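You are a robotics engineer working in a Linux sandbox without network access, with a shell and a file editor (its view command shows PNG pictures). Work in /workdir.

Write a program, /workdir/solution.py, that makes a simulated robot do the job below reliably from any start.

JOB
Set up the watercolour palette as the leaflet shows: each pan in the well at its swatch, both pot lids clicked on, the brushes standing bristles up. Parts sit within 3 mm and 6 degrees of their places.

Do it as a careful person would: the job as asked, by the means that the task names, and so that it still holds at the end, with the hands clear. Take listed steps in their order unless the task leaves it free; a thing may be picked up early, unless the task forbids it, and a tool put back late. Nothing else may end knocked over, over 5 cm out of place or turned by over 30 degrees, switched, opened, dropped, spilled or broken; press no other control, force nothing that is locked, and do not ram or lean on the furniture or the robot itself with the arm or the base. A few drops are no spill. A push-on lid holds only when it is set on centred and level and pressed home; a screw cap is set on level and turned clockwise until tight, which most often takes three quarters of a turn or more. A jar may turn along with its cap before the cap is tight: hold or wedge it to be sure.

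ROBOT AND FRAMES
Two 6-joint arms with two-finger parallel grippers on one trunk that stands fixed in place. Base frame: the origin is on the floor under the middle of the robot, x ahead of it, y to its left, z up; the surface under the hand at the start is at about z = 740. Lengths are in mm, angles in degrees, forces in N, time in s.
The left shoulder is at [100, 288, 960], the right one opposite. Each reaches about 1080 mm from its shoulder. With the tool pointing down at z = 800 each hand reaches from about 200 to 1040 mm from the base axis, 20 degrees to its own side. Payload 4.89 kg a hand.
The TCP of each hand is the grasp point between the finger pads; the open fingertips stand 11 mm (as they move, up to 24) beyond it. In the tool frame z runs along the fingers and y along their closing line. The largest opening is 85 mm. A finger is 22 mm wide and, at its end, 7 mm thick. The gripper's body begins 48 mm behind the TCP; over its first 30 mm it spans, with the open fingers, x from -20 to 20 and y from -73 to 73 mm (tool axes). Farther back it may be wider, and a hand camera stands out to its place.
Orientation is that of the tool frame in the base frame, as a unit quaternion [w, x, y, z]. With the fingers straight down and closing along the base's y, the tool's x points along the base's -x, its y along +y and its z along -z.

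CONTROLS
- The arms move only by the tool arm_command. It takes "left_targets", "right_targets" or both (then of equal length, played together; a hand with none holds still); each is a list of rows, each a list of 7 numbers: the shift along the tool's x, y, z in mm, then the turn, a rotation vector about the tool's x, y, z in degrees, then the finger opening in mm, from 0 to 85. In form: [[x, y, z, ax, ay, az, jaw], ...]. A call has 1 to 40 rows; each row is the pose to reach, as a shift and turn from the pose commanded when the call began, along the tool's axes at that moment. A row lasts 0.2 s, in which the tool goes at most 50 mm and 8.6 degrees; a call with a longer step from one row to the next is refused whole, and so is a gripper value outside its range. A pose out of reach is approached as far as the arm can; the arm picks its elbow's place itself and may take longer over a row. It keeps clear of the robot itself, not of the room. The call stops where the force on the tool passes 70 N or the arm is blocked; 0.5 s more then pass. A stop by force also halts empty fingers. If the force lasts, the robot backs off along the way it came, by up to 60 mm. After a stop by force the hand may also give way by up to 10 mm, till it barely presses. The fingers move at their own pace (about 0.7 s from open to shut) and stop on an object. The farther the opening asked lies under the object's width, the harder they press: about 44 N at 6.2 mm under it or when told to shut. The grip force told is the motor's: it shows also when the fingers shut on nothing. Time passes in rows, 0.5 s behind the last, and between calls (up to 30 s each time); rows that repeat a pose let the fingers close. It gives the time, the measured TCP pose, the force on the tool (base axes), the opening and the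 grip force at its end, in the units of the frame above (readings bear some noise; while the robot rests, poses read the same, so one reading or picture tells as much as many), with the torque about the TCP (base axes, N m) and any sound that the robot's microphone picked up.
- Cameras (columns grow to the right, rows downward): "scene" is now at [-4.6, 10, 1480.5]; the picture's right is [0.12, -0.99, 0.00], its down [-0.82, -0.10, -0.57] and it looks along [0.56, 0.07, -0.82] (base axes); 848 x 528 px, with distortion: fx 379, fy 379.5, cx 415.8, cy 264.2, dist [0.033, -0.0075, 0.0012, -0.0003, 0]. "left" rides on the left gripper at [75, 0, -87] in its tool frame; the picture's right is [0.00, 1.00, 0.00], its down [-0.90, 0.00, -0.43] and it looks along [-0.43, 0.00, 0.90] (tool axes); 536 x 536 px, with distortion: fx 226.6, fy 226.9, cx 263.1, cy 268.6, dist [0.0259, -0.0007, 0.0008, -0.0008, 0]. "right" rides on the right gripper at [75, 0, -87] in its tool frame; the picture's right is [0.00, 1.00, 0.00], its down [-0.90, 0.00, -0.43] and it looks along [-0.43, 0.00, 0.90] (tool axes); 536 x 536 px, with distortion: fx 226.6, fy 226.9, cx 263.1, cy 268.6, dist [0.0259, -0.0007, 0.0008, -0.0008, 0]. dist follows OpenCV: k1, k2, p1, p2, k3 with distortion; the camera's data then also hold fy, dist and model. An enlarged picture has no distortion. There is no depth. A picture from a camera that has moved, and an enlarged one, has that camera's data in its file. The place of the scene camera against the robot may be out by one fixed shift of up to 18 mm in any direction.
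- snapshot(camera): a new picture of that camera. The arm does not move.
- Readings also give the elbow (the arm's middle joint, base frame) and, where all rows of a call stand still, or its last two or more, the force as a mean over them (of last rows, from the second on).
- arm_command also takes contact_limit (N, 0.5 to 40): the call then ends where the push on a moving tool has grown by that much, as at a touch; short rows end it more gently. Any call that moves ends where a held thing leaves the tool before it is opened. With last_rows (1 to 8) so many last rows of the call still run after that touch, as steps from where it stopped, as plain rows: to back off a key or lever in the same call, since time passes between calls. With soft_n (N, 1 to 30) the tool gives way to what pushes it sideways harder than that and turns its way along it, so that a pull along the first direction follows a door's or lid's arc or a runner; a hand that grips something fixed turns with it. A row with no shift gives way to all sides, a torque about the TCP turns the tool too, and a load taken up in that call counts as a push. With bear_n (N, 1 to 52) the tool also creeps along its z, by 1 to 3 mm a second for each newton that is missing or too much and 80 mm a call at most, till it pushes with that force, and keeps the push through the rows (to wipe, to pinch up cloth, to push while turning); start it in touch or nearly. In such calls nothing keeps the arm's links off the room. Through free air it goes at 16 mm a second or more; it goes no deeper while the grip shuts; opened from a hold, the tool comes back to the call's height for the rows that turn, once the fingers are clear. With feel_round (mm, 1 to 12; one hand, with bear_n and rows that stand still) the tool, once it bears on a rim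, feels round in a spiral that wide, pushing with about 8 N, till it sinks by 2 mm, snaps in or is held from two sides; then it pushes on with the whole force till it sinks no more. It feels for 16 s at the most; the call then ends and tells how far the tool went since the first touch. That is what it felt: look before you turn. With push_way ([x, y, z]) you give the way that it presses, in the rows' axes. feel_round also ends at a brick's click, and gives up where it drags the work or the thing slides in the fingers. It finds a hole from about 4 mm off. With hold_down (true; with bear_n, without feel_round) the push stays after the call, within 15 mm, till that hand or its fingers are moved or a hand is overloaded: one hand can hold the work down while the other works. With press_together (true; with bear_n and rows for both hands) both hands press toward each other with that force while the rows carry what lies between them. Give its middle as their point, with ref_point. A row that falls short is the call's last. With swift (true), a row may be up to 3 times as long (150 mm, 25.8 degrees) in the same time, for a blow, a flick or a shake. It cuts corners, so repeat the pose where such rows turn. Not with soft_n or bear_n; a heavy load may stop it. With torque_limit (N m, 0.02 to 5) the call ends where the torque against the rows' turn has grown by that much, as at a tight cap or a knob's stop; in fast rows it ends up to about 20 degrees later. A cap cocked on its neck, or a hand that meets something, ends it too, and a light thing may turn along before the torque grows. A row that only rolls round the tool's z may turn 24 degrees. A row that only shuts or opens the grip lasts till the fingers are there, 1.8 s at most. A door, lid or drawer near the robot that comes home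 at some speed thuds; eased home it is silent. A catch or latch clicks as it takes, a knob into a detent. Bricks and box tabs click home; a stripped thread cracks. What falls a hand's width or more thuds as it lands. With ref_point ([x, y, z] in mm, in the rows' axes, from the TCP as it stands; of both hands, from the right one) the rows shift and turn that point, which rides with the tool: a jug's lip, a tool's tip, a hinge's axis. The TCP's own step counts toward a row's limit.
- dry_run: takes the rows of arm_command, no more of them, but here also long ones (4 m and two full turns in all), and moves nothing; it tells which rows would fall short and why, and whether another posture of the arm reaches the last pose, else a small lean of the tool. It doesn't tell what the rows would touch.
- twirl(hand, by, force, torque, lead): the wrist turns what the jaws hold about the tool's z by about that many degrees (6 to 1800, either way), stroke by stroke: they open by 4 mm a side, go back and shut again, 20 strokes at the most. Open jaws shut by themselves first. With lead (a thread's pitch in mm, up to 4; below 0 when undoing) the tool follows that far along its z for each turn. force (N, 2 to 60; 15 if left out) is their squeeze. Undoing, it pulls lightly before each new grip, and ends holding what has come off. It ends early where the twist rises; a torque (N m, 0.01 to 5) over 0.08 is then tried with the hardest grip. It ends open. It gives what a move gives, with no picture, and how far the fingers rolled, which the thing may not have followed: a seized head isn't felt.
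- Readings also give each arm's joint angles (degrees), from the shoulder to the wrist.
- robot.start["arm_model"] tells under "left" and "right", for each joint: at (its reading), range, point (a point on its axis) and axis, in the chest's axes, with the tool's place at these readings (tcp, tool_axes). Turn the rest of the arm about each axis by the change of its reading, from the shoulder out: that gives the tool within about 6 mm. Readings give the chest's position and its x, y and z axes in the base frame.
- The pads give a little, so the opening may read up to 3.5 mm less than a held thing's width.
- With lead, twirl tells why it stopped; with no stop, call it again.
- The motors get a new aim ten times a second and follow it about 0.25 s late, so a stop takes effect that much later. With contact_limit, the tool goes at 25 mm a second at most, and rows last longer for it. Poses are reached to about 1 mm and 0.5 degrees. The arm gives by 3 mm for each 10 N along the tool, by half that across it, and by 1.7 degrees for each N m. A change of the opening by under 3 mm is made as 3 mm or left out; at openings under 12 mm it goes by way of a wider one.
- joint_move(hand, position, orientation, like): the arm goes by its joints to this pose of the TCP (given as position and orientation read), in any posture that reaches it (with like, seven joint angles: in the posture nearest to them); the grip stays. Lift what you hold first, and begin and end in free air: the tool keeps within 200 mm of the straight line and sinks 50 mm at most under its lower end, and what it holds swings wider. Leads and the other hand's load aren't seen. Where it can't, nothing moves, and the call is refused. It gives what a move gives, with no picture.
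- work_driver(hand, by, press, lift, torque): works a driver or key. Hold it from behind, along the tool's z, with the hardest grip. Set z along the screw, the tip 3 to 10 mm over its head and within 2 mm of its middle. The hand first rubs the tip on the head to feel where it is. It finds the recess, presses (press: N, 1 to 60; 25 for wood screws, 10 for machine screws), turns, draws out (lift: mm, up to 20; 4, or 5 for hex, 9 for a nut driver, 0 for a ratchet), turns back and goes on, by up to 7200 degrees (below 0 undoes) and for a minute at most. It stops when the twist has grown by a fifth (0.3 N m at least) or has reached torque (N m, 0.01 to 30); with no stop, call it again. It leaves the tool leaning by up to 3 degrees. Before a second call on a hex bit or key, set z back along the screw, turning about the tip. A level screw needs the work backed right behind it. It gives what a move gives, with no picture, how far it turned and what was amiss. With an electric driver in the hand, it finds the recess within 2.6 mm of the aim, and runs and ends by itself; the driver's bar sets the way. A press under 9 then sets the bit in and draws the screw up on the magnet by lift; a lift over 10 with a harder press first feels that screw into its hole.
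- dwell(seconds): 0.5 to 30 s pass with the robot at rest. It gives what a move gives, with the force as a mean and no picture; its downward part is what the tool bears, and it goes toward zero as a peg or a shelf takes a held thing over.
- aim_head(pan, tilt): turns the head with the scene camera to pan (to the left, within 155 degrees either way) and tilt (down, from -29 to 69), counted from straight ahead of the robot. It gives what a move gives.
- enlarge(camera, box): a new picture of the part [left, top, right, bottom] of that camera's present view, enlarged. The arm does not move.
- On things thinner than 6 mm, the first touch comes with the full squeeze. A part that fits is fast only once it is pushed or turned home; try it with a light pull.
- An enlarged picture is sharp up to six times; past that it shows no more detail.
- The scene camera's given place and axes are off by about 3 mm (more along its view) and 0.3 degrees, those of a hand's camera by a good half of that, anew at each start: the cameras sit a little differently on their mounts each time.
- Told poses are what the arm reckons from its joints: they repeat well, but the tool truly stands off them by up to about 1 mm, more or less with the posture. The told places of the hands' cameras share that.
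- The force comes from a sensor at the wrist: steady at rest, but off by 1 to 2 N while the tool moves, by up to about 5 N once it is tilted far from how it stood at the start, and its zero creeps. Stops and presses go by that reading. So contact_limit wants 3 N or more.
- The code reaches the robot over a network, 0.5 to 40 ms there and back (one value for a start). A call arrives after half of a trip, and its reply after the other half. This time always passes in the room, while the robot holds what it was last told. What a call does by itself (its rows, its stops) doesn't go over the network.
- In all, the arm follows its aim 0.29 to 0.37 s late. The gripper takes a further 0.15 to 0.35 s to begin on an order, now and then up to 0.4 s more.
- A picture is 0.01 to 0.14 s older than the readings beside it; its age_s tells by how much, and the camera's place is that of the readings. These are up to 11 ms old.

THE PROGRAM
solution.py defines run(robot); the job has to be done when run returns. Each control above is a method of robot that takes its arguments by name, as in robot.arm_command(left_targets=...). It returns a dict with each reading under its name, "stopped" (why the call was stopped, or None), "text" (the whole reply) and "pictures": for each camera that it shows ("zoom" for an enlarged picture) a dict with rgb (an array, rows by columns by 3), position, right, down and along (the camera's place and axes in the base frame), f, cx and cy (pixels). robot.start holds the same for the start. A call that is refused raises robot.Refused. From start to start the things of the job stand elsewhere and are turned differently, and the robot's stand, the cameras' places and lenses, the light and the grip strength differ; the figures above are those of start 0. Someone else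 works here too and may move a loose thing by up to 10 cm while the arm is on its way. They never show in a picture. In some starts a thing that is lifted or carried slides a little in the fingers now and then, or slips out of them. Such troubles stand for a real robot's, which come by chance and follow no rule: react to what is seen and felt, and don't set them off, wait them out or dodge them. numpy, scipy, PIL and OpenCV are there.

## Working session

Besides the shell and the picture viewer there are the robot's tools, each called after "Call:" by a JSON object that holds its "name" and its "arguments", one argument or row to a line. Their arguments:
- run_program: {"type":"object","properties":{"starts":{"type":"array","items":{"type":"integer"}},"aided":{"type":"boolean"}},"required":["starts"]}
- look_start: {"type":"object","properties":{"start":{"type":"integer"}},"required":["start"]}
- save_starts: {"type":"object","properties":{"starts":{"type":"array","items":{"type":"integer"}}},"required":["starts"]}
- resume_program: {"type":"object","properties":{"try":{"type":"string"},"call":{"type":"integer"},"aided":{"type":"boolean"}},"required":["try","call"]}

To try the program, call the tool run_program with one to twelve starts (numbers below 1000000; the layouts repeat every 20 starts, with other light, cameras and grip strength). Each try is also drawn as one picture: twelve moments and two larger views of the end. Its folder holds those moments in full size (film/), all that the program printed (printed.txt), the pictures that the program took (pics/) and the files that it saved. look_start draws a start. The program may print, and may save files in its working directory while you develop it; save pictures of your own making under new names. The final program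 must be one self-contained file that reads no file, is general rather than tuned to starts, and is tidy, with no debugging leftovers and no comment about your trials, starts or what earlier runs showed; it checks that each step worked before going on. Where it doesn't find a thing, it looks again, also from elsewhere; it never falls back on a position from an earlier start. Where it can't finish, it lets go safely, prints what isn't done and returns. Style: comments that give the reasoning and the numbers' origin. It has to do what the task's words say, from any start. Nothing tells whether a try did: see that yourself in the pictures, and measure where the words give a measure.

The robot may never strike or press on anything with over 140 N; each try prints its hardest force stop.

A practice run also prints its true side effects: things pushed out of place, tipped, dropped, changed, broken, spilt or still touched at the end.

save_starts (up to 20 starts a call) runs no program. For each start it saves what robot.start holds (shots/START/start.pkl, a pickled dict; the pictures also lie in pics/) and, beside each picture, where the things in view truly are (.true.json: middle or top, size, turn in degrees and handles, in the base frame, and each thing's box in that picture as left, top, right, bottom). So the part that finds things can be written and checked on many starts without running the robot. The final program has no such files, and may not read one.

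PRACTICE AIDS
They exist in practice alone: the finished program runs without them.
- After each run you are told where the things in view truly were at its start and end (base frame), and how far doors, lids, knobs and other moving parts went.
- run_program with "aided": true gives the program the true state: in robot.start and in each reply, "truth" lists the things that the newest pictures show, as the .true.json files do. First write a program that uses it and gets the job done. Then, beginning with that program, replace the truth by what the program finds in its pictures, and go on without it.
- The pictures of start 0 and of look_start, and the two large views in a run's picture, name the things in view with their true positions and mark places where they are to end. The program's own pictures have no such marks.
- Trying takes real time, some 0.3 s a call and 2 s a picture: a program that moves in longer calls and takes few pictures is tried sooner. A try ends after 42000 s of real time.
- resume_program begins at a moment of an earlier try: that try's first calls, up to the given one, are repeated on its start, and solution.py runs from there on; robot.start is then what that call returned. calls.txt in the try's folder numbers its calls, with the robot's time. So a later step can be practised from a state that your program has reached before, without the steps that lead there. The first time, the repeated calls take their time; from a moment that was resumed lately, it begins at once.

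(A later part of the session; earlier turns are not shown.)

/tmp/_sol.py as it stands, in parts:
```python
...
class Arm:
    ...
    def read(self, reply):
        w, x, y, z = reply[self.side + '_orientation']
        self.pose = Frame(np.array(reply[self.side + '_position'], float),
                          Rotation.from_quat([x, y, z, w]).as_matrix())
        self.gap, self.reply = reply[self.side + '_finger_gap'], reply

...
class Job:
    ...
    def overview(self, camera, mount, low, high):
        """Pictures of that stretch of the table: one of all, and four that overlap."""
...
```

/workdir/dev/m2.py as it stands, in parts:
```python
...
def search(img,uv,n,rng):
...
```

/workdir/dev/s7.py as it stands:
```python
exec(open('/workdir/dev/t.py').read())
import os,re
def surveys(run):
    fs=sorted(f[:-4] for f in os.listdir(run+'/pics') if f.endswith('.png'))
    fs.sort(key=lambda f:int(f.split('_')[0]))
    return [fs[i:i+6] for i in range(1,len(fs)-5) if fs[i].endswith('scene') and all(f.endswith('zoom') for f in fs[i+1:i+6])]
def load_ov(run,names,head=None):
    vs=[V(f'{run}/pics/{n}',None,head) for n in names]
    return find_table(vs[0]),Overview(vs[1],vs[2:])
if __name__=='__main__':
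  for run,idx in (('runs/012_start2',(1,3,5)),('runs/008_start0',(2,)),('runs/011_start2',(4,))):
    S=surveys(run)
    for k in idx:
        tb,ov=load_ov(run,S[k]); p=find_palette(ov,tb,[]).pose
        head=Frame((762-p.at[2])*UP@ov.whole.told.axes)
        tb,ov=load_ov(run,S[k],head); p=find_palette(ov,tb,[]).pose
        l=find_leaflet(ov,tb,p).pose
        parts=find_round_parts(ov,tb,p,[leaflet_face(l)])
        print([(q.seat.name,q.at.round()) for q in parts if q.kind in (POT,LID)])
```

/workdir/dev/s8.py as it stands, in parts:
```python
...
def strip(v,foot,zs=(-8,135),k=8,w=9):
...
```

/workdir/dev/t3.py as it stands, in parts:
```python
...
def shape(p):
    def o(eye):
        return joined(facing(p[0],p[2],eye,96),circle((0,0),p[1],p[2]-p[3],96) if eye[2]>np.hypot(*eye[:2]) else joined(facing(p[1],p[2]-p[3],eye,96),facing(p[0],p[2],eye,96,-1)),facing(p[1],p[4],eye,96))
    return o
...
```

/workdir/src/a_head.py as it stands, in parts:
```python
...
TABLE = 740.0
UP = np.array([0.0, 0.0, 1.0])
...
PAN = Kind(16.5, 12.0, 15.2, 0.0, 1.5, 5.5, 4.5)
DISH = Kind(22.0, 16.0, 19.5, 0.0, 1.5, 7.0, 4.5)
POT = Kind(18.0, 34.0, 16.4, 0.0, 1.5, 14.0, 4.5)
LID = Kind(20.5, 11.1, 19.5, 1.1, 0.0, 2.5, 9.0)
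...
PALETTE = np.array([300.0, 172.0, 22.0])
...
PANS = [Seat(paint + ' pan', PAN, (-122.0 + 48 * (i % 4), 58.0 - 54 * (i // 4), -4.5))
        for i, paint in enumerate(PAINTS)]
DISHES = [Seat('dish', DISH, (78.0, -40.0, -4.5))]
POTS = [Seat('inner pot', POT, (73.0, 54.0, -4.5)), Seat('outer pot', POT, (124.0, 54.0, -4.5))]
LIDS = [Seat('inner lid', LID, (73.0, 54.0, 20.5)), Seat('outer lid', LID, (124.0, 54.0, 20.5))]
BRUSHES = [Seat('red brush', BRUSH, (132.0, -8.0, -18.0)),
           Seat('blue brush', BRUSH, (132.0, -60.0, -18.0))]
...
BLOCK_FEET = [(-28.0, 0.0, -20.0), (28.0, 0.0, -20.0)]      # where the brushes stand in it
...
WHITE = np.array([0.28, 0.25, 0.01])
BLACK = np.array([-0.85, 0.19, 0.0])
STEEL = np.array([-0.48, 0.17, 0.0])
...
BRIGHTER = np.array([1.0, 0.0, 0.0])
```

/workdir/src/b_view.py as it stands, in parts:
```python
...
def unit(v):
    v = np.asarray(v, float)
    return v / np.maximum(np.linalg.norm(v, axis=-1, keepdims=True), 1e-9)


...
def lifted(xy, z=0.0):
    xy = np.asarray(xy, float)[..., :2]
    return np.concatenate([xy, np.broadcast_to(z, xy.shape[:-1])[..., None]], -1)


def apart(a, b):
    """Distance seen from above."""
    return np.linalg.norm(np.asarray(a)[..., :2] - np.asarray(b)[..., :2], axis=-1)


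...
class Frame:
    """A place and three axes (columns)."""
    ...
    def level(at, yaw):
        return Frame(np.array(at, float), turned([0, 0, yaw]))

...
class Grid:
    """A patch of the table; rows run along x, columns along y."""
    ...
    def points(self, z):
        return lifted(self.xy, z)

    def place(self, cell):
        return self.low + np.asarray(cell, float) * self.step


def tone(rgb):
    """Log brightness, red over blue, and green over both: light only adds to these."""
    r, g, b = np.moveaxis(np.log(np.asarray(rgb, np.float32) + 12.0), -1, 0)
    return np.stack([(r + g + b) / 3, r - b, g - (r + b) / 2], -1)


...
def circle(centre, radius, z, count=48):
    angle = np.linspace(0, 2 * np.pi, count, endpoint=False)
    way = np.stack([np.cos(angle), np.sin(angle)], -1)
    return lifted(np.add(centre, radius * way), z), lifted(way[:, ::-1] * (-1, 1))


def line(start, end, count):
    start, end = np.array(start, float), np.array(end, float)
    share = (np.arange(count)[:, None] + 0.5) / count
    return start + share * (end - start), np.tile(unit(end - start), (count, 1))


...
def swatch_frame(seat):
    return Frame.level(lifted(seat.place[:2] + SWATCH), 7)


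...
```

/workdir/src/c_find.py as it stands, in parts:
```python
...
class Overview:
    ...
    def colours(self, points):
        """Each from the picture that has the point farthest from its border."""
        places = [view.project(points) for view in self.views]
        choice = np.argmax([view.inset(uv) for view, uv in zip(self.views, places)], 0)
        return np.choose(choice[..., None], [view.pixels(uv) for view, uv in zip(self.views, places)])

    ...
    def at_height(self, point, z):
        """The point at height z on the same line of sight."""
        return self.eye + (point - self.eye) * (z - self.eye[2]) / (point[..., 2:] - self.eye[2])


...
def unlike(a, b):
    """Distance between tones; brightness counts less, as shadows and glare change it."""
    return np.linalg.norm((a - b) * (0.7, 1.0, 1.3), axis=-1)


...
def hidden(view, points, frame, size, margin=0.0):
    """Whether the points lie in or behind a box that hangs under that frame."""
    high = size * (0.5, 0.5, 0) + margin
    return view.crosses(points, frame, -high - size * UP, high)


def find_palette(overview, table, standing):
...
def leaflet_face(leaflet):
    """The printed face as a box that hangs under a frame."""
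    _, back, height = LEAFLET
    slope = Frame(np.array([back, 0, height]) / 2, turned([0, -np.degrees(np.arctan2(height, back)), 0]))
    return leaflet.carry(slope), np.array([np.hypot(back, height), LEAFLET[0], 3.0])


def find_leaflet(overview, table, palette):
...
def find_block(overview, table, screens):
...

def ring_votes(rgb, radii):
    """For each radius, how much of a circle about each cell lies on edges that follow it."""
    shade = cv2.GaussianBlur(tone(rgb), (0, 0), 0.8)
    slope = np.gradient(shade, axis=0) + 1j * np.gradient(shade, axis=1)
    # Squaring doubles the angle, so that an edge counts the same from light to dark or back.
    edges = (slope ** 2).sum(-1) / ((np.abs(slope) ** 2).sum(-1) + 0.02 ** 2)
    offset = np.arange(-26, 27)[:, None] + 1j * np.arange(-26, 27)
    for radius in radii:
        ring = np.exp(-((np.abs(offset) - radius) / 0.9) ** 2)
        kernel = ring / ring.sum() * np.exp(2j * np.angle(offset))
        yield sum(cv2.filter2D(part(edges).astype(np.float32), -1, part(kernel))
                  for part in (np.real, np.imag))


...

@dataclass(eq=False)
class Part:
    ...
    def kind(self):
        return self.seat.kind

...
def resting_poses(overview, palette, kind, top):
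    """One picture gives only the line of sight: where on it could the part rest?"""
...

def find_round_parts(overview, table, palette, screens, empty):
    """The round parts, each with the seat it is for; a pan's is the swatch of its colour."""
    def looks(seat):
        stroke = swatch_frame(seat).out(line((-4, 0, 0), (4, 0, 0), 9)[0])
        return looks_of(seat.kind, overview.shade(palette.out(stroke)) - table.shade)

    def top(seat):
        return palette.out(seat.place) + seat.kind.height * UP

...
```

```bash
cd /workdir && python - <<'EOF'
p='src/c_find.py'; s=open(p).read()
i=s.index('def ring_votes'); j=s.index('@dataclass(eq=False)')
s=s[:i]+'''def read_paints(overview, table, palette):
    """The tones, against the table's, of the pans' swatches and the rings round the brush holes."""
    marks = {seat: swatch_frame(seat).out(line((-4, 0, 0), (4, 0, 0), 9)[0]) for seat in PANS}
    marks.update({seat: circle(seat.place[:2], 8.7, 0)[0] for seat in BRUSHES})
    return {seat: overview.shade(palette.out(points)) - table.shade for seat, points in marks.items()}


def ring_votes(rgb, radii):
    """For each radius, how much of a circle about each cell lies on edges that follow it."""
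    shade = cv2.GaussianBlur(tone(rgb), (0, 0), 0.8)
    slope = np.gradient(shade, axis=0) + 1j * np.gradient(shade, axis=1)
    # Squaring doubles the angle, so that an edge counts the same from light to dark or back.
    edges = (slope ** 2).sum(-1) / ((np.abs(slope) ** 2).sum(-1) + 0.02 ** 2)
    offset = np.arange(-26, 27)[:, None] + 1j * np.arange(-26, 27)
    for radius in radii:
        ring = np.exp(-((np.abs(offset) - radius) / 0.9) ** 2)
        kernel = ring / ring.sum() * np.exp(2j * np.angle(offset))
        yield sum(cv2.filter2D(part(edges).astype(np.float32), -1, part(kernel))
                  for part in (np.real, np.imag))


class Circles:
    """How well the top of each kind of round part would fit, all over the table."""
    LEVEL = TABLE + PAN.height

    def __init__(self, overview, table):
        self.overview, self.grid = overview, Grid(table.low - 25, table.high + 25, 1.0)
        kinds, eye = (PAN, DISH, POT, LID), overview.eye[2]
        radii = [(k.radius + k.inner) / 2 * (eye - self.LEVEL) / (eye - TABLE - k.height) for k in kinds]
        self.votes = dict(zip(kinds, ring_votes(overview.colours(self.grid.points(self.LEVEL)), radii)))

    def peaks(self):
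        """Points whose lines of sight pass through the middle of a circle."""
        best = np.max(list(self.votes.values()), 0)
        cells = np.argwhere((best == maximum_filter(best, 25)) & (best > 0.45))
        return lifted(self.grid.place(cells), self.LEVEL)

    def near(self, point, kind):
        """The best circle within 3 mm of that line of sight: its place at that height, and its vote."""
        cell = np.rint(self.overview.at_height(point, self.LEVEL)[:2] - self.grid.low).astype(int)
        i, j = np.clip(cell - 3, 0, np.array(self.grid.xy.shape[:2]) - 7)
        patch = self.votes[kind][i:i + 7, j:j + 7]
        cell = np.add(np.unravel_index(patch.argmax(), patch.shape), (i, j))
        return self.overview.at_height(lifted(self.grid.place(cell), self.LEVEL), point[2]), patch.max()


def mismatch(overview, table, top, kind, paint):
    """How unlike that kind's the tones on rings of a top are; shadow on all of it counts little."""
    if kind is PAN:     # its thin white rim takes on some of the paint's tone
        looks = {4: paint, 8: paint, 12: paint, 15.9: 0.75 * WHITE + 0.25 * paint}
    else:
        looks = {DISH: {6: WHITE - 0.15 * BRIGHTER, 12: WHITE - 0.15 * BRIGHTER, 20.7: WHITE},
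                 POT: {6: STEEL, 12: STEEL, 17.2: STEEL + 0.3 * BRIGHTER},
                 LID: {6: BLACK, 12: BLACK, 17.5: BLACK}}[kind]
    rings = np.array([circle(top[:2], radius, top[2], 24)[0] for radius in looks])
    off = tone(overview.colours(rings)) - table.shade - np.array(list(looks.values()))[:, None]
    off[..., 0] -= 0.6 * np.median(off[..., 0])
    return np.median(unlike(off, 0), 1).mean()


'''+s[j:]
i=s.index('def find_round_parts')
s=s[:i]+'''def find_round_parts(overview, table, palette, paints, screen):
    """The round parts, each with the seat it is for; a pan's is the swatch of its colour."""
    circles, seats = Circles(overview, table), PANS + DISHES + POTS + LIDS
    limit = 0.55    # a part costs 0.1 to 0.4, wells and chance edges 0.6 and more

    def rate(seat, point):
        top, vote = circles.near(point, seat.kind)
        return top, mismatch(overview, table, top, seat.kind, paints.get(seat)) + 1 - vote

    homes = {seat: rate(seat, palette.out(seat.place) + seat.kind.height * UP) for seat in seats}
    log('home cost', np.array([homes[s][1] for s in seats]))  #DEV
    tops = {seat: top for seat, (top, cost) in homes.items() if cost < limit}
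    for pot, lid in zip(POTS, LIDS):    # both show at nearly the same place, and a lid hides its pot
        if homes[lid][1] > homes[pot][1]:
            tops.pop(lid, None)
        elif lid in tops:
            tops[pot] = palette.out(pot.place) + POT.height * UP
    wanted = [seat for seat in seats if seat not in tops]
    spots = [spot for spot in circles.peaks()
             if not hidden(overview.whole, overview.at_height(spot, TABLE + 6), *screen)
             and all(apart(overview.at_height(spot, top[2]), top) > 12 for top in tops.values())]
    rated = [[rate(seat, overview.at_height(spot, TABLE + seat.kind.height)) for spot in spots] for seat in wanted]
    cost = np.full((len(wanted), len(spots) + len(wanted)), limit)
    cost[:, :len(spots)] = np.reshape([cost for row in rated for _, cost in row], (len(wanted), len(spots)))
    log('filled', ''.join('x' if seat in tops else '.' for seat in seats), 'cost', cost[linear_sum_assignment(cost)])  #DEV
    tops.update({wanted[i]: rated[i][j][0] for i, j in zip(*linear_sum_assignment(cost)) if j < len(spots)})
    return [Part(seat, resting_poses(overview, palette, seat.kind, top)) for seat, top in tops.items()]


def find_brushes(overview, table, palette, paints, block):
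    """The brushes that stand in a hole; each has the colour of the ring round its seat."""
    feet = [palette.out(seat.place) for seat in BRUSHES] + (list(block.out(BLOCK_FEET)) if block else [])
    cost = np.zeros((len(BRUSHES), len(feet)))
    for j, foot in enumerate(feet):
        # The handle's foot may be hidden behind the other brush, and it may lean a little.
        across = unit(np.cross(UP, foot - overview.eye))
        handle = foot + np.arange(36, 84, 2)[:, None, None] * UP + np.arange(-3, 4)[:, None] * across
        shade = tone(overview.colours(handle)) - table.shade
        for i, seat in enumerate(BRUSHES):
            # Red differs from wood mostly in its lack of green.
            off = np.linalg.norm((shade - paints[seat]) * (0, 0.6, 1.6), axis=-1)
            cost[i, j] = np.minimum(off.min(1), 0.6).mean()
    log('brush cost', cost.ravel())  #DEV
    return [Part(BRUSHES[i], [Frame(feet[j])]) for i, j in zip(*linear_sum_assignment(cost))
            if cost[i, j] < 0.4]
'''
open(p,'w').write(s)
EOF
cat > dev/s10.py <<'EOF'
exec(open('/workdir/dev/s7.py').read().split("if __name__")[0])
from multiprocessing import Pool
def one(run):
    global log
    out=[run]
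    S=surveys(run); L=open(run+'/log.txt').read()
    shift=np.array(re.findall(r'-?\d+\.?\d*',re.search(r'head shift.*',L).group()),float)
    paints=None
    for k in [1,4,8,12,13,14,15,16,17,18,19,20,21,22]:
        if k>=len(S): break
        log=lambda *a: out.append('   '+' '.join(map(str,a)))
        tb,ov=load_ov(run,S[k]); head=Frame(shift@ov.whole.told.axes)
        tb,ov=load_ov(run,S[k],head); p=find_palette(ov,tb,[]).pose; p=Frame.level(lifted(p.at,762),p.yaw)
        l=find_leaflet(ov,tb,p).pose; face=leaflet_face(l); b=find_block(ov,tb,[(p,PALETTE),face]).pose
        paints=paints or read_paints(ov,tb,p)
        parts=find_round_parts(ov,tb,p,paints,face)+find_brushes(ov,tb,p,paints,b)
        out[-3:]=[' '.join(x.strip() for x in (out[-3],out[-2],out[-1]))+' n=%d'%len(parts)]
    return '\n'.join(out)
np.set_printoptions(linewidth=300)
for o in Pool(6).map(one,sys.argv[1:]): print(o)
EOF
nproc; python dev/s10.py runs/014_start{0,1,2,3,4,5} > /tmp/o.txt; sed 's/home cost//; s/ 0\./ ./g; s/\[0\./[./g' /tmp/o.txt | cut -c1-250
```

```text
2
runs/014_start0
 [1.07 1.08 1.5  1.27 .83 1.48 1.09 1.66 1.86 2.11 1.28 1.06 1.15 1.54 1.56 1.31 1.58] filled ................. cost [.18 .16 .16 .14 .14 .2  .09 .14 .14 .2  .14 .13 .12 .19 .2  .12 .16] brush cost [.6  .41 .6  .19 .6  .6  .16 .59] n=19
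 [.27 .11 .13 1.25 .84 1.48 1.09 1.64 1.86 2.09 1.42 1.05 1.21 1.58 1.56 1.3  1.59] filled xxx.............. cost [.14 .14 .2  .09 .14 .13 .2  .15 .12 .13 .19 .2  .12 .16] brush cost [.6  .41 .6  .19 .6  .6  .16 .59] n=19
 [.27 .11 .13 .12 .11 .16 1.09 1.66 1.87 2.1  1.27 1.05 1.14 1.54 1.55 1.31 1.59] filled xxxxxx........... cost [.08 .14 .13 .19 .15 .12 .12 .18 .2  .12 .16] brush cost [.6  .41 .6  .19 .6  .6  .16 .59] n=19
 [.27 .1  .13 .11 .11 .16 .09 .1  .13 .15 1.28 1.04 1.15 1.56 1.55 1.31 1.6 ] filled xxxxxxxxxx....... cost [.15 .13 .13 .19 .2  .12 .15] brush cost [.6  .41 .6  .19 .6  .6  .16 .59] n=19
 [.29 .11 .13 .11 .1  .16 .09 .11 .12 .15 .12 1.04 1.15 1.55 1.54 1.32 1.6 ] filled xxxxxxxxxxx...... cost [.12 .13 .19 .2  .12 .15] brush cost [.6  .41 .6  .19 .6  .6  .17 .59] n=19
 [.27 .11 .14 .12 .1  .16 .09 .11 .13 .15 .13 .13 1.14 1.55 1.55 1.31 1.61] filled xxxxxxxxxxxx..... cost [.12 .19 .2  .12 .15] brush cost [.6  .41 .6  .19 .6  .6  .17 .59] n=19
 [.28 .11 .13 .11 .11 .15 .09 .11 .13 .15 .12 .13 .16 1.55 1.55 1.3  1.61] filled xxxxxxxxxxxxx.... cost [.19 .2  .11 .15] brush cost [.6  .41 .6  .19 .6  .6  .16 .59] n=19
 [.26 .12 .14 .12 .09 .16 .09 .1  .13 .15 .12 .13 .16 .22 1.55 .59 1.6 ] filled xxxxxxxxxxxxxx... cost [.19 .11 .15] brush cost [.6  .41 .6  .19 .6  .6  .16 .59] n=19
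 [.28 .12 .14 .12 .1  .16 .09 .11 .12 .15 .12 .13 .16 .24 .25 .6  .68] filled xxxxxxxxxxxxxxx.. cost [.11 .15] brush cost [.6  .42 .6  .19 .6  .6  .16 .59] n=19
 [.28 .11 .14 .13 .11 .16 .09 .11 .12 .15 .12 .13 .16 .77 .24 .29 .67] filled xxxxxxxxxxxxxxxx. cost [.15] brush cost [.6  .41 .6  .19 .6  .6  .16 .59] n=19
 [.28 .11 .14 .13 .1  .16 .09 .1  .12 .15 .12 .13 .16 .78 .78 .31 .22] filled xxxxxxxxxxxxxxxxx cost [] brush cost [.6  .42 .6  .19 .6  .6  .16 .59] n=19
 [.27 .12 .14 .13 .1  .16 .09 .11 .12 .15 .12 .13 .17 .77 .73 .33 .33] filled xxxxxxxxxxxxxxxxx cost [] brush cost [.18 .42 .6  .6  .58 .6  .13 .6 ] n=19
 [.28 .12 .14 .13 .1  .16 .09 .1  .13 .15 .12 .12 .17 .76 .73 .34 .34] filled xxxxxxxxxxxxxxxxx cost [] brush cost [.22 .6  .6  .6  .58 .07 .53 .6 ] n=19
runs/014_start1
 [1.24 1.36 1.57 1.45 .97 1.65 1.25 1.82 2.06 2.25 1.63 1.26 1.34 1.24 1.25 1.2  1.21] filled ................. cost [.21 .19 .17 .14 .16 .17 .1  .12 .11 .14 .18 .18 .16 .18 .19 .16 .25] brush cost [.6  .47 .13 .6  .6  .6  .59 .05] n=19
 [.33 .12 1.6  1.47 .98 1.67 1.24 1.79 2.03 2.27 1.63 1.24 1.33 1.21 1.26 1.2  1.19] filled xx............... cost [.16 .15 .16 .17 .1  .13 .12 .15 .18 .19 .16 .18 .19 .16 .25] brush cost [.6  .47 .14 .6  .6  .6  .59 .05] n=19
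 [.33 .12 .15 .13 .13 .16 1.29 1.8  2.05 2.28 1.59 1.23 1.31 1.22 1.25 1.21 1.21] filled xxxxxx........... cost [.1  .12 .11 .15 .18 .17 .16 .18 .2  .16 .24] brush cost [.6  .47 .13 .6  .6  .6  .59 .05] n=19
 [.31 .12 .15 .13 .11 .15 .1  .09 .11 .13 1.58 1.28 1.3  1.22 1.25 1.19 1.19] filled xxxxxxxxxx....... cost [.18 .18 .16 .18 .19 .15 .24] brush cost [.6  .47 .13 .6  .6  .6  .59 .05] n=19
 [.31 .12 .13 .12 .13 .15 .1  .1  .12 .13 .14 1.27 1.3  1.24 1.22 1.22 1.18] filled xxxxxxxxxxx...... cost [.18 .16 .18 .18 .15 .25] brush cost [.6  .48 .14 .6  .6  .6  .59 .06] n=19
 [.32 .12 .14 .14 .13 .15 .09 .1  .11 .13 .14 .13 1.29 1.22 1.26 1.2  1.23] filled xxxxxxxxxxxx..... cost [.16 .18 .2  .16 .24] brush cost [.6  .47 .14 .6  .6  .6  .59 .05] n=19
 [.32 .13 .15 .13 .13 .15 .1  .1  .11 .13 .15 .13 .16 1.2  1.23 1.2  1.21] filled xxxxxxxxxxxxx.... cost [.17 .19 .16 .25] brush cost [.6  .47 .13 .6  .6  .6  .59 .05] n=19
 [.33 .12 .14 .13 .12 .16 .1  .1  .12 .13 .14 .13 .17 1.23 1.24 1.22 1.22] filled xxxxxxxxxxxxx.... cost [.18 .19 .15 .25] brush cost [.6  .47 .13 .6  .6  .6  .59 .05] n=19
runs/014_start2
 [1.12 1.28 1.46 1.34 .87 1.45 1.14 1.78 1.97 2.05 1.41 1.03 1.25 1.54 1.4  1.32 1.32] filled ................. cost [.19 .16 .14 .15 .14 .16 .09 .12 .13 .16 .15 .13 .13 .14 .14 .12 .14] brush cost [.6  .39 .6  .12 .6  .6  .13 .59] n=19
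 [.3  .1  .15 1.34 .86 1.48 1.13 1.6  1.99 2.04 1.43 1.03 1.26 1.54 1.42 1.34 1.33] filled xxx.............. cost [.15 .14 .15 .09 .12 .12 .16 .15 .13 .13 .16 .17 .13 .14] brush cost [.6  .4  .6  .12 .6  .6  .13 .59] n=19
 [.27 .1  .14 .13 .12 .13 .1  1.62 2.02 2.05 1.41 1.04 1.24 1.54 1.41 1.34 1.33] filled xxxxxxx.......... cost [.12 .12 .17 .15 .14 .12 .15 .17 .13 .14] brush cost [.6  .39 .6  .12 .6  .6  .13 .59] n=19
 [.28 .1  .14 .13 .12 .13 .11 .1  .12 .14 1.42 1.02 1.26 1.53 1.41 1.35 1.53] filled xxxxxxxxxx....... cost [.15 .13 .13 .14 .16 .13 .15] brush cost [.6  .4  .6  .12 .6  .6  .12 .59] n=19
 [.27 .1  .14 .13 .12 .13 .1  .1  .12 .14 .12 1.03 1.25 1.54 1.41 1.35 1.35] filled xxxxxxxxxxx...... cost [.14 .13 .15 .16 .13 .14] brush cost [.6  .4  .6  .12 .6  .6  .13 .59] n=19
 [.27 .1  .15 .12 .13 .13 .09 .1  .12 .13 .13 .12 1.25 1.55 1.43 1.35 1.37] filled xxxxxxxxxxxx..... cost [.13 .14 .16 .13 .13] brush cost [.6  .4  .6  .12 .6  .6  .13 .59] n=19
 [.28 .1  .14 .13 .11 .13 .08 .1  .12 .14 .13 .12 .15 1.51 1.43 1.34 1.34] filled xxxxxxxxxxxxx.... cost [.15 .15 .13 .14] brush cost [.6  .39 .6  .12 .6  .6  .13 .59] n=19
 [.28 .1  .14 .14 .12 .13 .08 .1  .12 .14 .13 .12 .15 .2  1.4  .53 1.29] filled xxxxxxxxxxxxxx... cost [.15 .13 .14] brush cost [.6  .39 .6  .12 .6  .6  .13 .59] n=19
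 [.27 .1  .14 .14 .12 .13 .1  .1  .12 .14 .13 .12 .14 .21 .19 .53 .49] filled xxxxxxxxxxxxxxx.. cost [.13 .15] brush cost [.6  .39 .6  .12 .6  .6  .13 .59] n=19
 [.27 .1  .14 .14 .13 .13 .09 .1  .12 .14 .12 .13 .15 .89 .2  .43 .49] filled xxxxxxxxxxxxxxxx. cost [.15] brush cost [.6  .4  .6  .12 .6  .6  .13 .59] n=19
 [.29 .1  .14 .13 .11 .13 .11 .1  .11 .13 .13 .12 .14 .85 .86 .45 .38] filled xxxxxxxxxxxxxxxxx cost [] brush cost [.6  .4  .6  .13 .6  .6  .12 .59] n=19
 [.28 .1  .14 .14 .12 .13 .08 .1  .12 .14 .13 .13 .15 .85 .91 .45 .53] filled xxxxxxxxxxxxxxxxx cost [] brush cost [.07 .4  .6  .6  .6  .6  .07 .6 ] n=19
 [.28 .1  .15 .14 .12 .13 .08 .1  .12 .13 .12 .12 .15 .87 .95 .43 .55] filled xxxxxxxxxxxxxxxxx cost [] brush cost [.05 .47 .6  .6  .6  .09 .52 .6 ] n=19
runs/014_start3
 [1.22 1.31 1.55 1.26 .99 1.56 1.16 1.69 2.01 2.19 1.41 1.15 1.26 1.26 1.25 1.29 1.35] filled ................. cost [.19 .19 .18 .15 .17 .18 .12 .14 .13 .15 .19 .17 .15 .21 .22 .14 .14] brush cost [.6  .44 .11 .6  .6  .6  .59 .06] n=19
 [.32 .12 .16 1.28 .89 1.57 1.16 1.69 2.   2.18 1.44 1.16 1.27 1.26 1.28 1.28 1.3 ] filled xxx.............. cost [.14 .17 .18 .11 .13 .13 .16 .19 .18 .15 .2  .21 .14 .15] brush cost [.6  .44 .11 .6  .6  .6  .59 .06] n=19
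 [.29 .13 .15 .13 .13 .17 .1  1.69 1.99 2.17 1.41 1.14 1.26 1.25 1.27 1.3  1.31] filled xxxxxxx.......... cost [.14 .13 .15 .19 .17 .16 .21 .21 .15 .15] brush cost [.6  .43 .11 .6  .6  .6  .59 .05] n=19
 [.32 .13 .15 .14 .13 .17 .1  .1  .11 .14 .15 1.13 1.26 1.26 1.27 1.3  1.3 ] filled xxxxxxxxxxx...... cost [.17 .15 .21 .23 .14 .14] brush cost [.6  .42 .11 .6  .6  .6  .59 .06] n=19
 [.3  .12 .16 .13 .13 .17 .1  .11 .11 .14 .16 .12 1.27 1.27 1.26 1.3  1.3 ] filled xxxxxxxxxxxx..... cost [.15 .21 .21 .14 .14] brush cost [.6  .44 .11 .6  .6  .6  .59 .05] n=19
 [.29 .13 .16 .15 .14 .17 .1  .11 .11 .14 .16 .13 .14 1.5  1.27 1.29 1.32] filled xxxxxxxxxxxxx.... cost [.2  .21 .15 .15] brush cost [.6  .43 .12 .6  .6  .6  .59 .06] n=19
 [.33 .13 .16 .13 .13 .17 .1  .11 .12 .14 .15 .12 .15 1.24 1.49 1.27 1.29] filled xxxxxxxxxxxxx.... cost [.21 .21 .15 .15] brush cost [.6  .44 .11 .6  .6  .6  .59 .06] n=19
 [.3  .13 .16 .14 .13 .17 .1  .11 .11 .14 .16 .12 .14 1.26 1.27 1.31 1.29] filled xxxxxxxxxxxxx.... cost [.2  .21 .14 .15] brush cost [.6  .44 .11 .6  .6  .6  .59 .05] n=19
 [.3  .13 .16 .14 .13 .17 .1  .11 .12 .13 .16 .12 .15 1.26 1.25 1.28 1.29] filled xxxxxxxxxxxxx.... cost [.22 .22 .14 .15] brush cost [.6  .43 .11 .6  .6  .6  .59 .06] n=19
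 [.33 .12 .15 .13 .13 .16 .11 .1  .12 .14 .15 .12 .15 1.25 1.26 1.3  1.3 ] filled xxxxxxxxxxxxx.... cost [.21 .22 .14 .16] brush cost [.6  .44 .11 .6  .6  .6  .59 .06] n=19
 [.31 .13 .16 .13 .13 .17 .1  .11 .12 .14 .16 .12 .15 1.26 .21 1.27 .46] filled xxxxxxxxxxxxx.x.. cost [.21 .14 .15] brush cost [.6  .44 .11 .6  .6  .6  .59 .05] n=19
 [.31 .13 .15 .14 .13 .17 .1  .11 .11 .14 .15 .12 .15 1.26 .88 1.28 .39] filled xxxxxxxxxxxxx.x.x cost [.21 .15] brush cost [.6  .43 .11 .6  .6  .6  .59 .05] n=19
 [.3  .13 .15 .14 .13 .17 .1  .11 .11 .14 .15 .12 .14 1.27 .87 1.27 .56] filled xxxxxxxxxxxxx.... cost [.21 .55 .14 .54] brush cost [.05 .41 .6  .6  .6  .6  .58 .06] n=18
 [.3  .13 .15 .14 .13 .17 .1  .11 .12 .14 .16 .11 .15 1.49 .88 1.3  .55] filled xxxxxxxxxxxxx.x.x cost [.21 .16] brush cost [.06 .45 .6  .6  .6  .09 .58 .51] n=19
runs/014_start4
 [1.14 1.26 1.49 1.19 .91 1.52 1.12 1.59 1.92 2.06 1.4  1.   1.16 1.49 1.49 1.47 1.39] filled ................. cost [.18 .16 .17 .14 .15 .18 .1  .13 .14 .18 .15 .16 .16 .16 .16 .12 .13] brush cost [.6  .46 .12 .6  .6  .6  .59 .05] n=19
 [.28 .11 .14 1.18 .88 1.65 1.12 1.56 1.92 2.03 1.38 .98 1.15 1.5  1.48 1.47 1.37] filled xxx.............. cost [.14 .15 .19 .1  .14 .15 .18 .15 .15 .11 .16 .17 .12 .12] brush cost [.6  .46 .13 .6  .6  .6  .59 .04] n=19
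 [.27 .11 .14 .12 .11 .15 .1  1.54 1.91 2.04 1.39 .99 1.14 1.5  1.49 1.38 1.39] filled xxxxxxx.......... cost [.14 .14 .19 .15 .15 .11 .16 .17 .1  .12] brush cost [.6  .46 .12 .6  .6  .6  .59 .05] n=19
 [.27 .11 .14 .13 .13 .15 .1  .11 .13 .14 .13 .97 1.13 1.6  1.5  1.47 1.4 ] filled xxxxxxxxxxx...... cost [.14 .11 .16 .17 .12 .12] brush cost [.6  .46 .13 .6  .6  .6  .59 .05] n=19
 [.27 .11 .14 .12 .11 .16 .1  .11 .12 .14 .13 .17 1.14 1.62 1.5  1.46 1.39] filled xxxxxxxxxxxx..... cost [.11 .15 .17 .11 .12] brush cost [.6  .46 .12 .6  .6  .6  .59 .04] n=19
 [.27 .11 .14 .13 .11 .16 .1  .11 .12 .14 .14 .16 .13 1.61 1.48 1.36 1.37] filled xxxxxxxxxxxxx.... cost [.15 .17 .12 .12] brush cost [.6  .46 .12 .6  .6  .6  .59 .04] n=19
 [.27 .11 .14 .13 .14 .15 .1  .11 .13 .14 .13 .17 .14 .22 1.47 .42 1.35] filled xxxxxxxxxxxxxx... cost [.16 .11 .12] brush cost [.6  .46 .12 .6  .6  .6  .59 .05] n=19
 [.27 .12 .14 .13 .15 .16 .1  .11 .13 .14 .13 .17 .13 .22 .22 .44 .47] filled xxxxxxxxxxxxxxx.. cost [.11 .12] brush cost [.6  .46 .12 .6  .6  .6  .59 .04] n=19
 [.27 .12 .14 .14 .14 .16 .1  .11 .12 .14 .13 .17 .14 .82 .24 .32 .48] filled xxxxxxxxxxxxxxxx. cost [.12] brush cost [.6  .46 .12 .6  .6  .6  .59 .05] n=19
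 [.27 .12 .14 .14 .15 .16 .1  .11 .13 .14 .13 .16 .13 .81 .82 .31 .33] filled xxxxxxxxxxxxxxxxx cost [] brush cost [.6  .46 .13 .6  .6  .6  .59 .05] n=19
 [.27 .12 .15 .14 .15 .16 .1  .11 .13 .13 .13 .16 .13 .83 .96 .33 .58] filled xxxxxxxxxxxxxx.x. cost [.55 .55] brush cost [.07 .46 .6  .6  .6  .6  .57 .05] n=17
 [.27 .12 .14 .14 .15 .16 .1  .11 .13 .14 .14 .16 .14 .82 1.   .32 .58] filled xxxxxxxxxxxxxx.x. cost [.55 .55] brush cost [.05 .6  .6  .6  .56 .03 .57 .52] n=17
 [.26 .12 .14 .14 .16 .16 .1  .11 .13 .14 .13 .16 .14 .81 .98 .31 .58] filled xxxxxxxxxxxxxx.x. cost [.55 .55] brush cost [.05 .6  .6  .6  .56 .03 .57 .52] n=17
 [.26 .12 .14 .13 .15 .16 .1  .11 .13 .14 .13 .16 .13 .81 .97 .33 .59] filled xxxxxxxxxxxxxx.x. cost [.55 .55] brush cost [.05 .6  .6  .6  .56 .04 .57 .52] n=17
runs/014_start5
 [1.13 1.25 1.45 1.31 .96 1.58 1.19 1.76 1.85 2.09 1.31 1.19 1.25 1.28 1.26 1.35 1.35] filled ................. cost [.22 .17 .14 .13 .15 .16 .09 .12 .15 .16 .17 .14 .14 .15 .23 .14 .15] brush cost [.6  .38 .6  .13 .6  .6  .08 .59] n=19
 [.28 .11 1.44 1.32 .91 1.56 1.15 1.75 1.83 2.09 1.49 1.18 1.23 1.27 1.52 1.36 1.34] filled xx............... cost [.14 .13 .14 .16 .09 .12 .14 .17 .16 .15 .14 .14 .23 .13 .14] brush cost [.6  .38 .6  .12 .6  .6  .08 .59] n=19
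 [.28 .11 .14 .12 .13 .15 1.15 1.73 1.84 2.1  1.49 1.16 1.24 1.3  1.26 1.36 1.32] filled xxxxxx........... cost [.09 .12 .15 .16 .16 .14 .13 .14 .24 .13 .15] brush cost [.6  .38 .6  .13 .6  .6  .08 .59] n=19
 [.27 .11 .14 .12 .13 .15 .1  .11 .14 .15 1.32 .99 1.25 1.29 1.28 1.34 1.34] filled xxxxxxxxxx....... cost [.16 .14 .14 .15 .23 .12 .14] brush cost [.6  .38 .6  .13 .6  .6  .08 .59] n=19
 [.28 .11 .14 .12 .12 .15 .1  .11 .14 .15 .15 1.   1.24 1.28 1.25 1.35 1.32] filled xxxxxxxxxxx...... cost [.14 .13 .14 .23 .13 .14] brush cost [.6  .38 .6  .12 .6  .6  .08 .59] n=19
 [.27 .11 .14 .12 .13 .14 .1  .11 .14 .15 .14 .14 1.24 1.27 1.28 1.36 1.34] filled xxxxxxxxxxxx..... cost [.13 .15 .24 .14 .14] brush cost [.6  .39 .6  .12 .6  .6  .08 .59] n=19
 [.29 .11 .14 .12 .13 .15 .1  .11 .14 .16 .14 .13 .15 1.26 1.25 1.34 1.32] filled xxxxxxxxxxxxx.... cost [.14 .24 .13 .15] brush cost [.6  .38 .6  .11 .6  .6  .08 .59] n=19
 [.27 .11 .14 .13 .13 .15 .1  .12 .14 .15 .13 .14 .14 .18 1.27 .43 1.37] filled xxxxxxxxxxxxxx... cost [.23 .13 .14] brush cost [.6  .39 .6  .13 .6  .6  .08 .59] n=19
 [.29 .11 .13 .13 .13 .15 .1  .12 .14 .15 .14 .13 .14 .18 .2  .41 .47] filled xxxxxxxxxxxxxxx.. cost [.13 .14] brush cost [.6  .39 .6  .12 .6  .6  .07 .59] n=19
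 [.27 .11 .14 .14 .14 .15 .1  .12 .14 .15 .13 .13 .14 .76 .21 .34 .47] filled xxxxxxxxxxxxxxxx. cost [.14] brush cost [.6  .39 .6  .12 .6  .6  .08 .59] n=19
 [.27 .11 .13 .13 .14 .15 .1  .12 .13 .15 .13 .13 .14 .76 .77 .36 .33] filled xxxxxxxxxxxxxxxxx cost [] brush cost [.6  .4  .6  .12 .6  .6  .08 .59] n=19
 [.26 .11 .14 .13 .13 .15 .1  .12 .14 .15 .14 .13 .14 .79 1.09 .35 .77] filled xxxxxxxxxxxxxx.x. cost [.55 .55] brush cost [.06 .4  .6  .6  .6  .6  .08 .6 ] n=17
 [.28 .11 .14 .14 .13 .15 .1  .12 .14 .15 .14 .13 .14 .79 1.05 .36 .78] filled xxxxxxxxxxxxxx.x. cost [.55 .55] brush cost [.08 .6  .6  .6  .55 .04 .53 .6 ] n=17
 [.27 .11 .14 .13 .13 .15 .1  .12 .14 .15 .14 .13 .14 .79 1.06 .35 .77] filled xxxxxxxxxxxxxx.x. cost [.55 .55] brush cost [.09 .6  .6  .6  .55 .04 .53 .6 ] n=17
```

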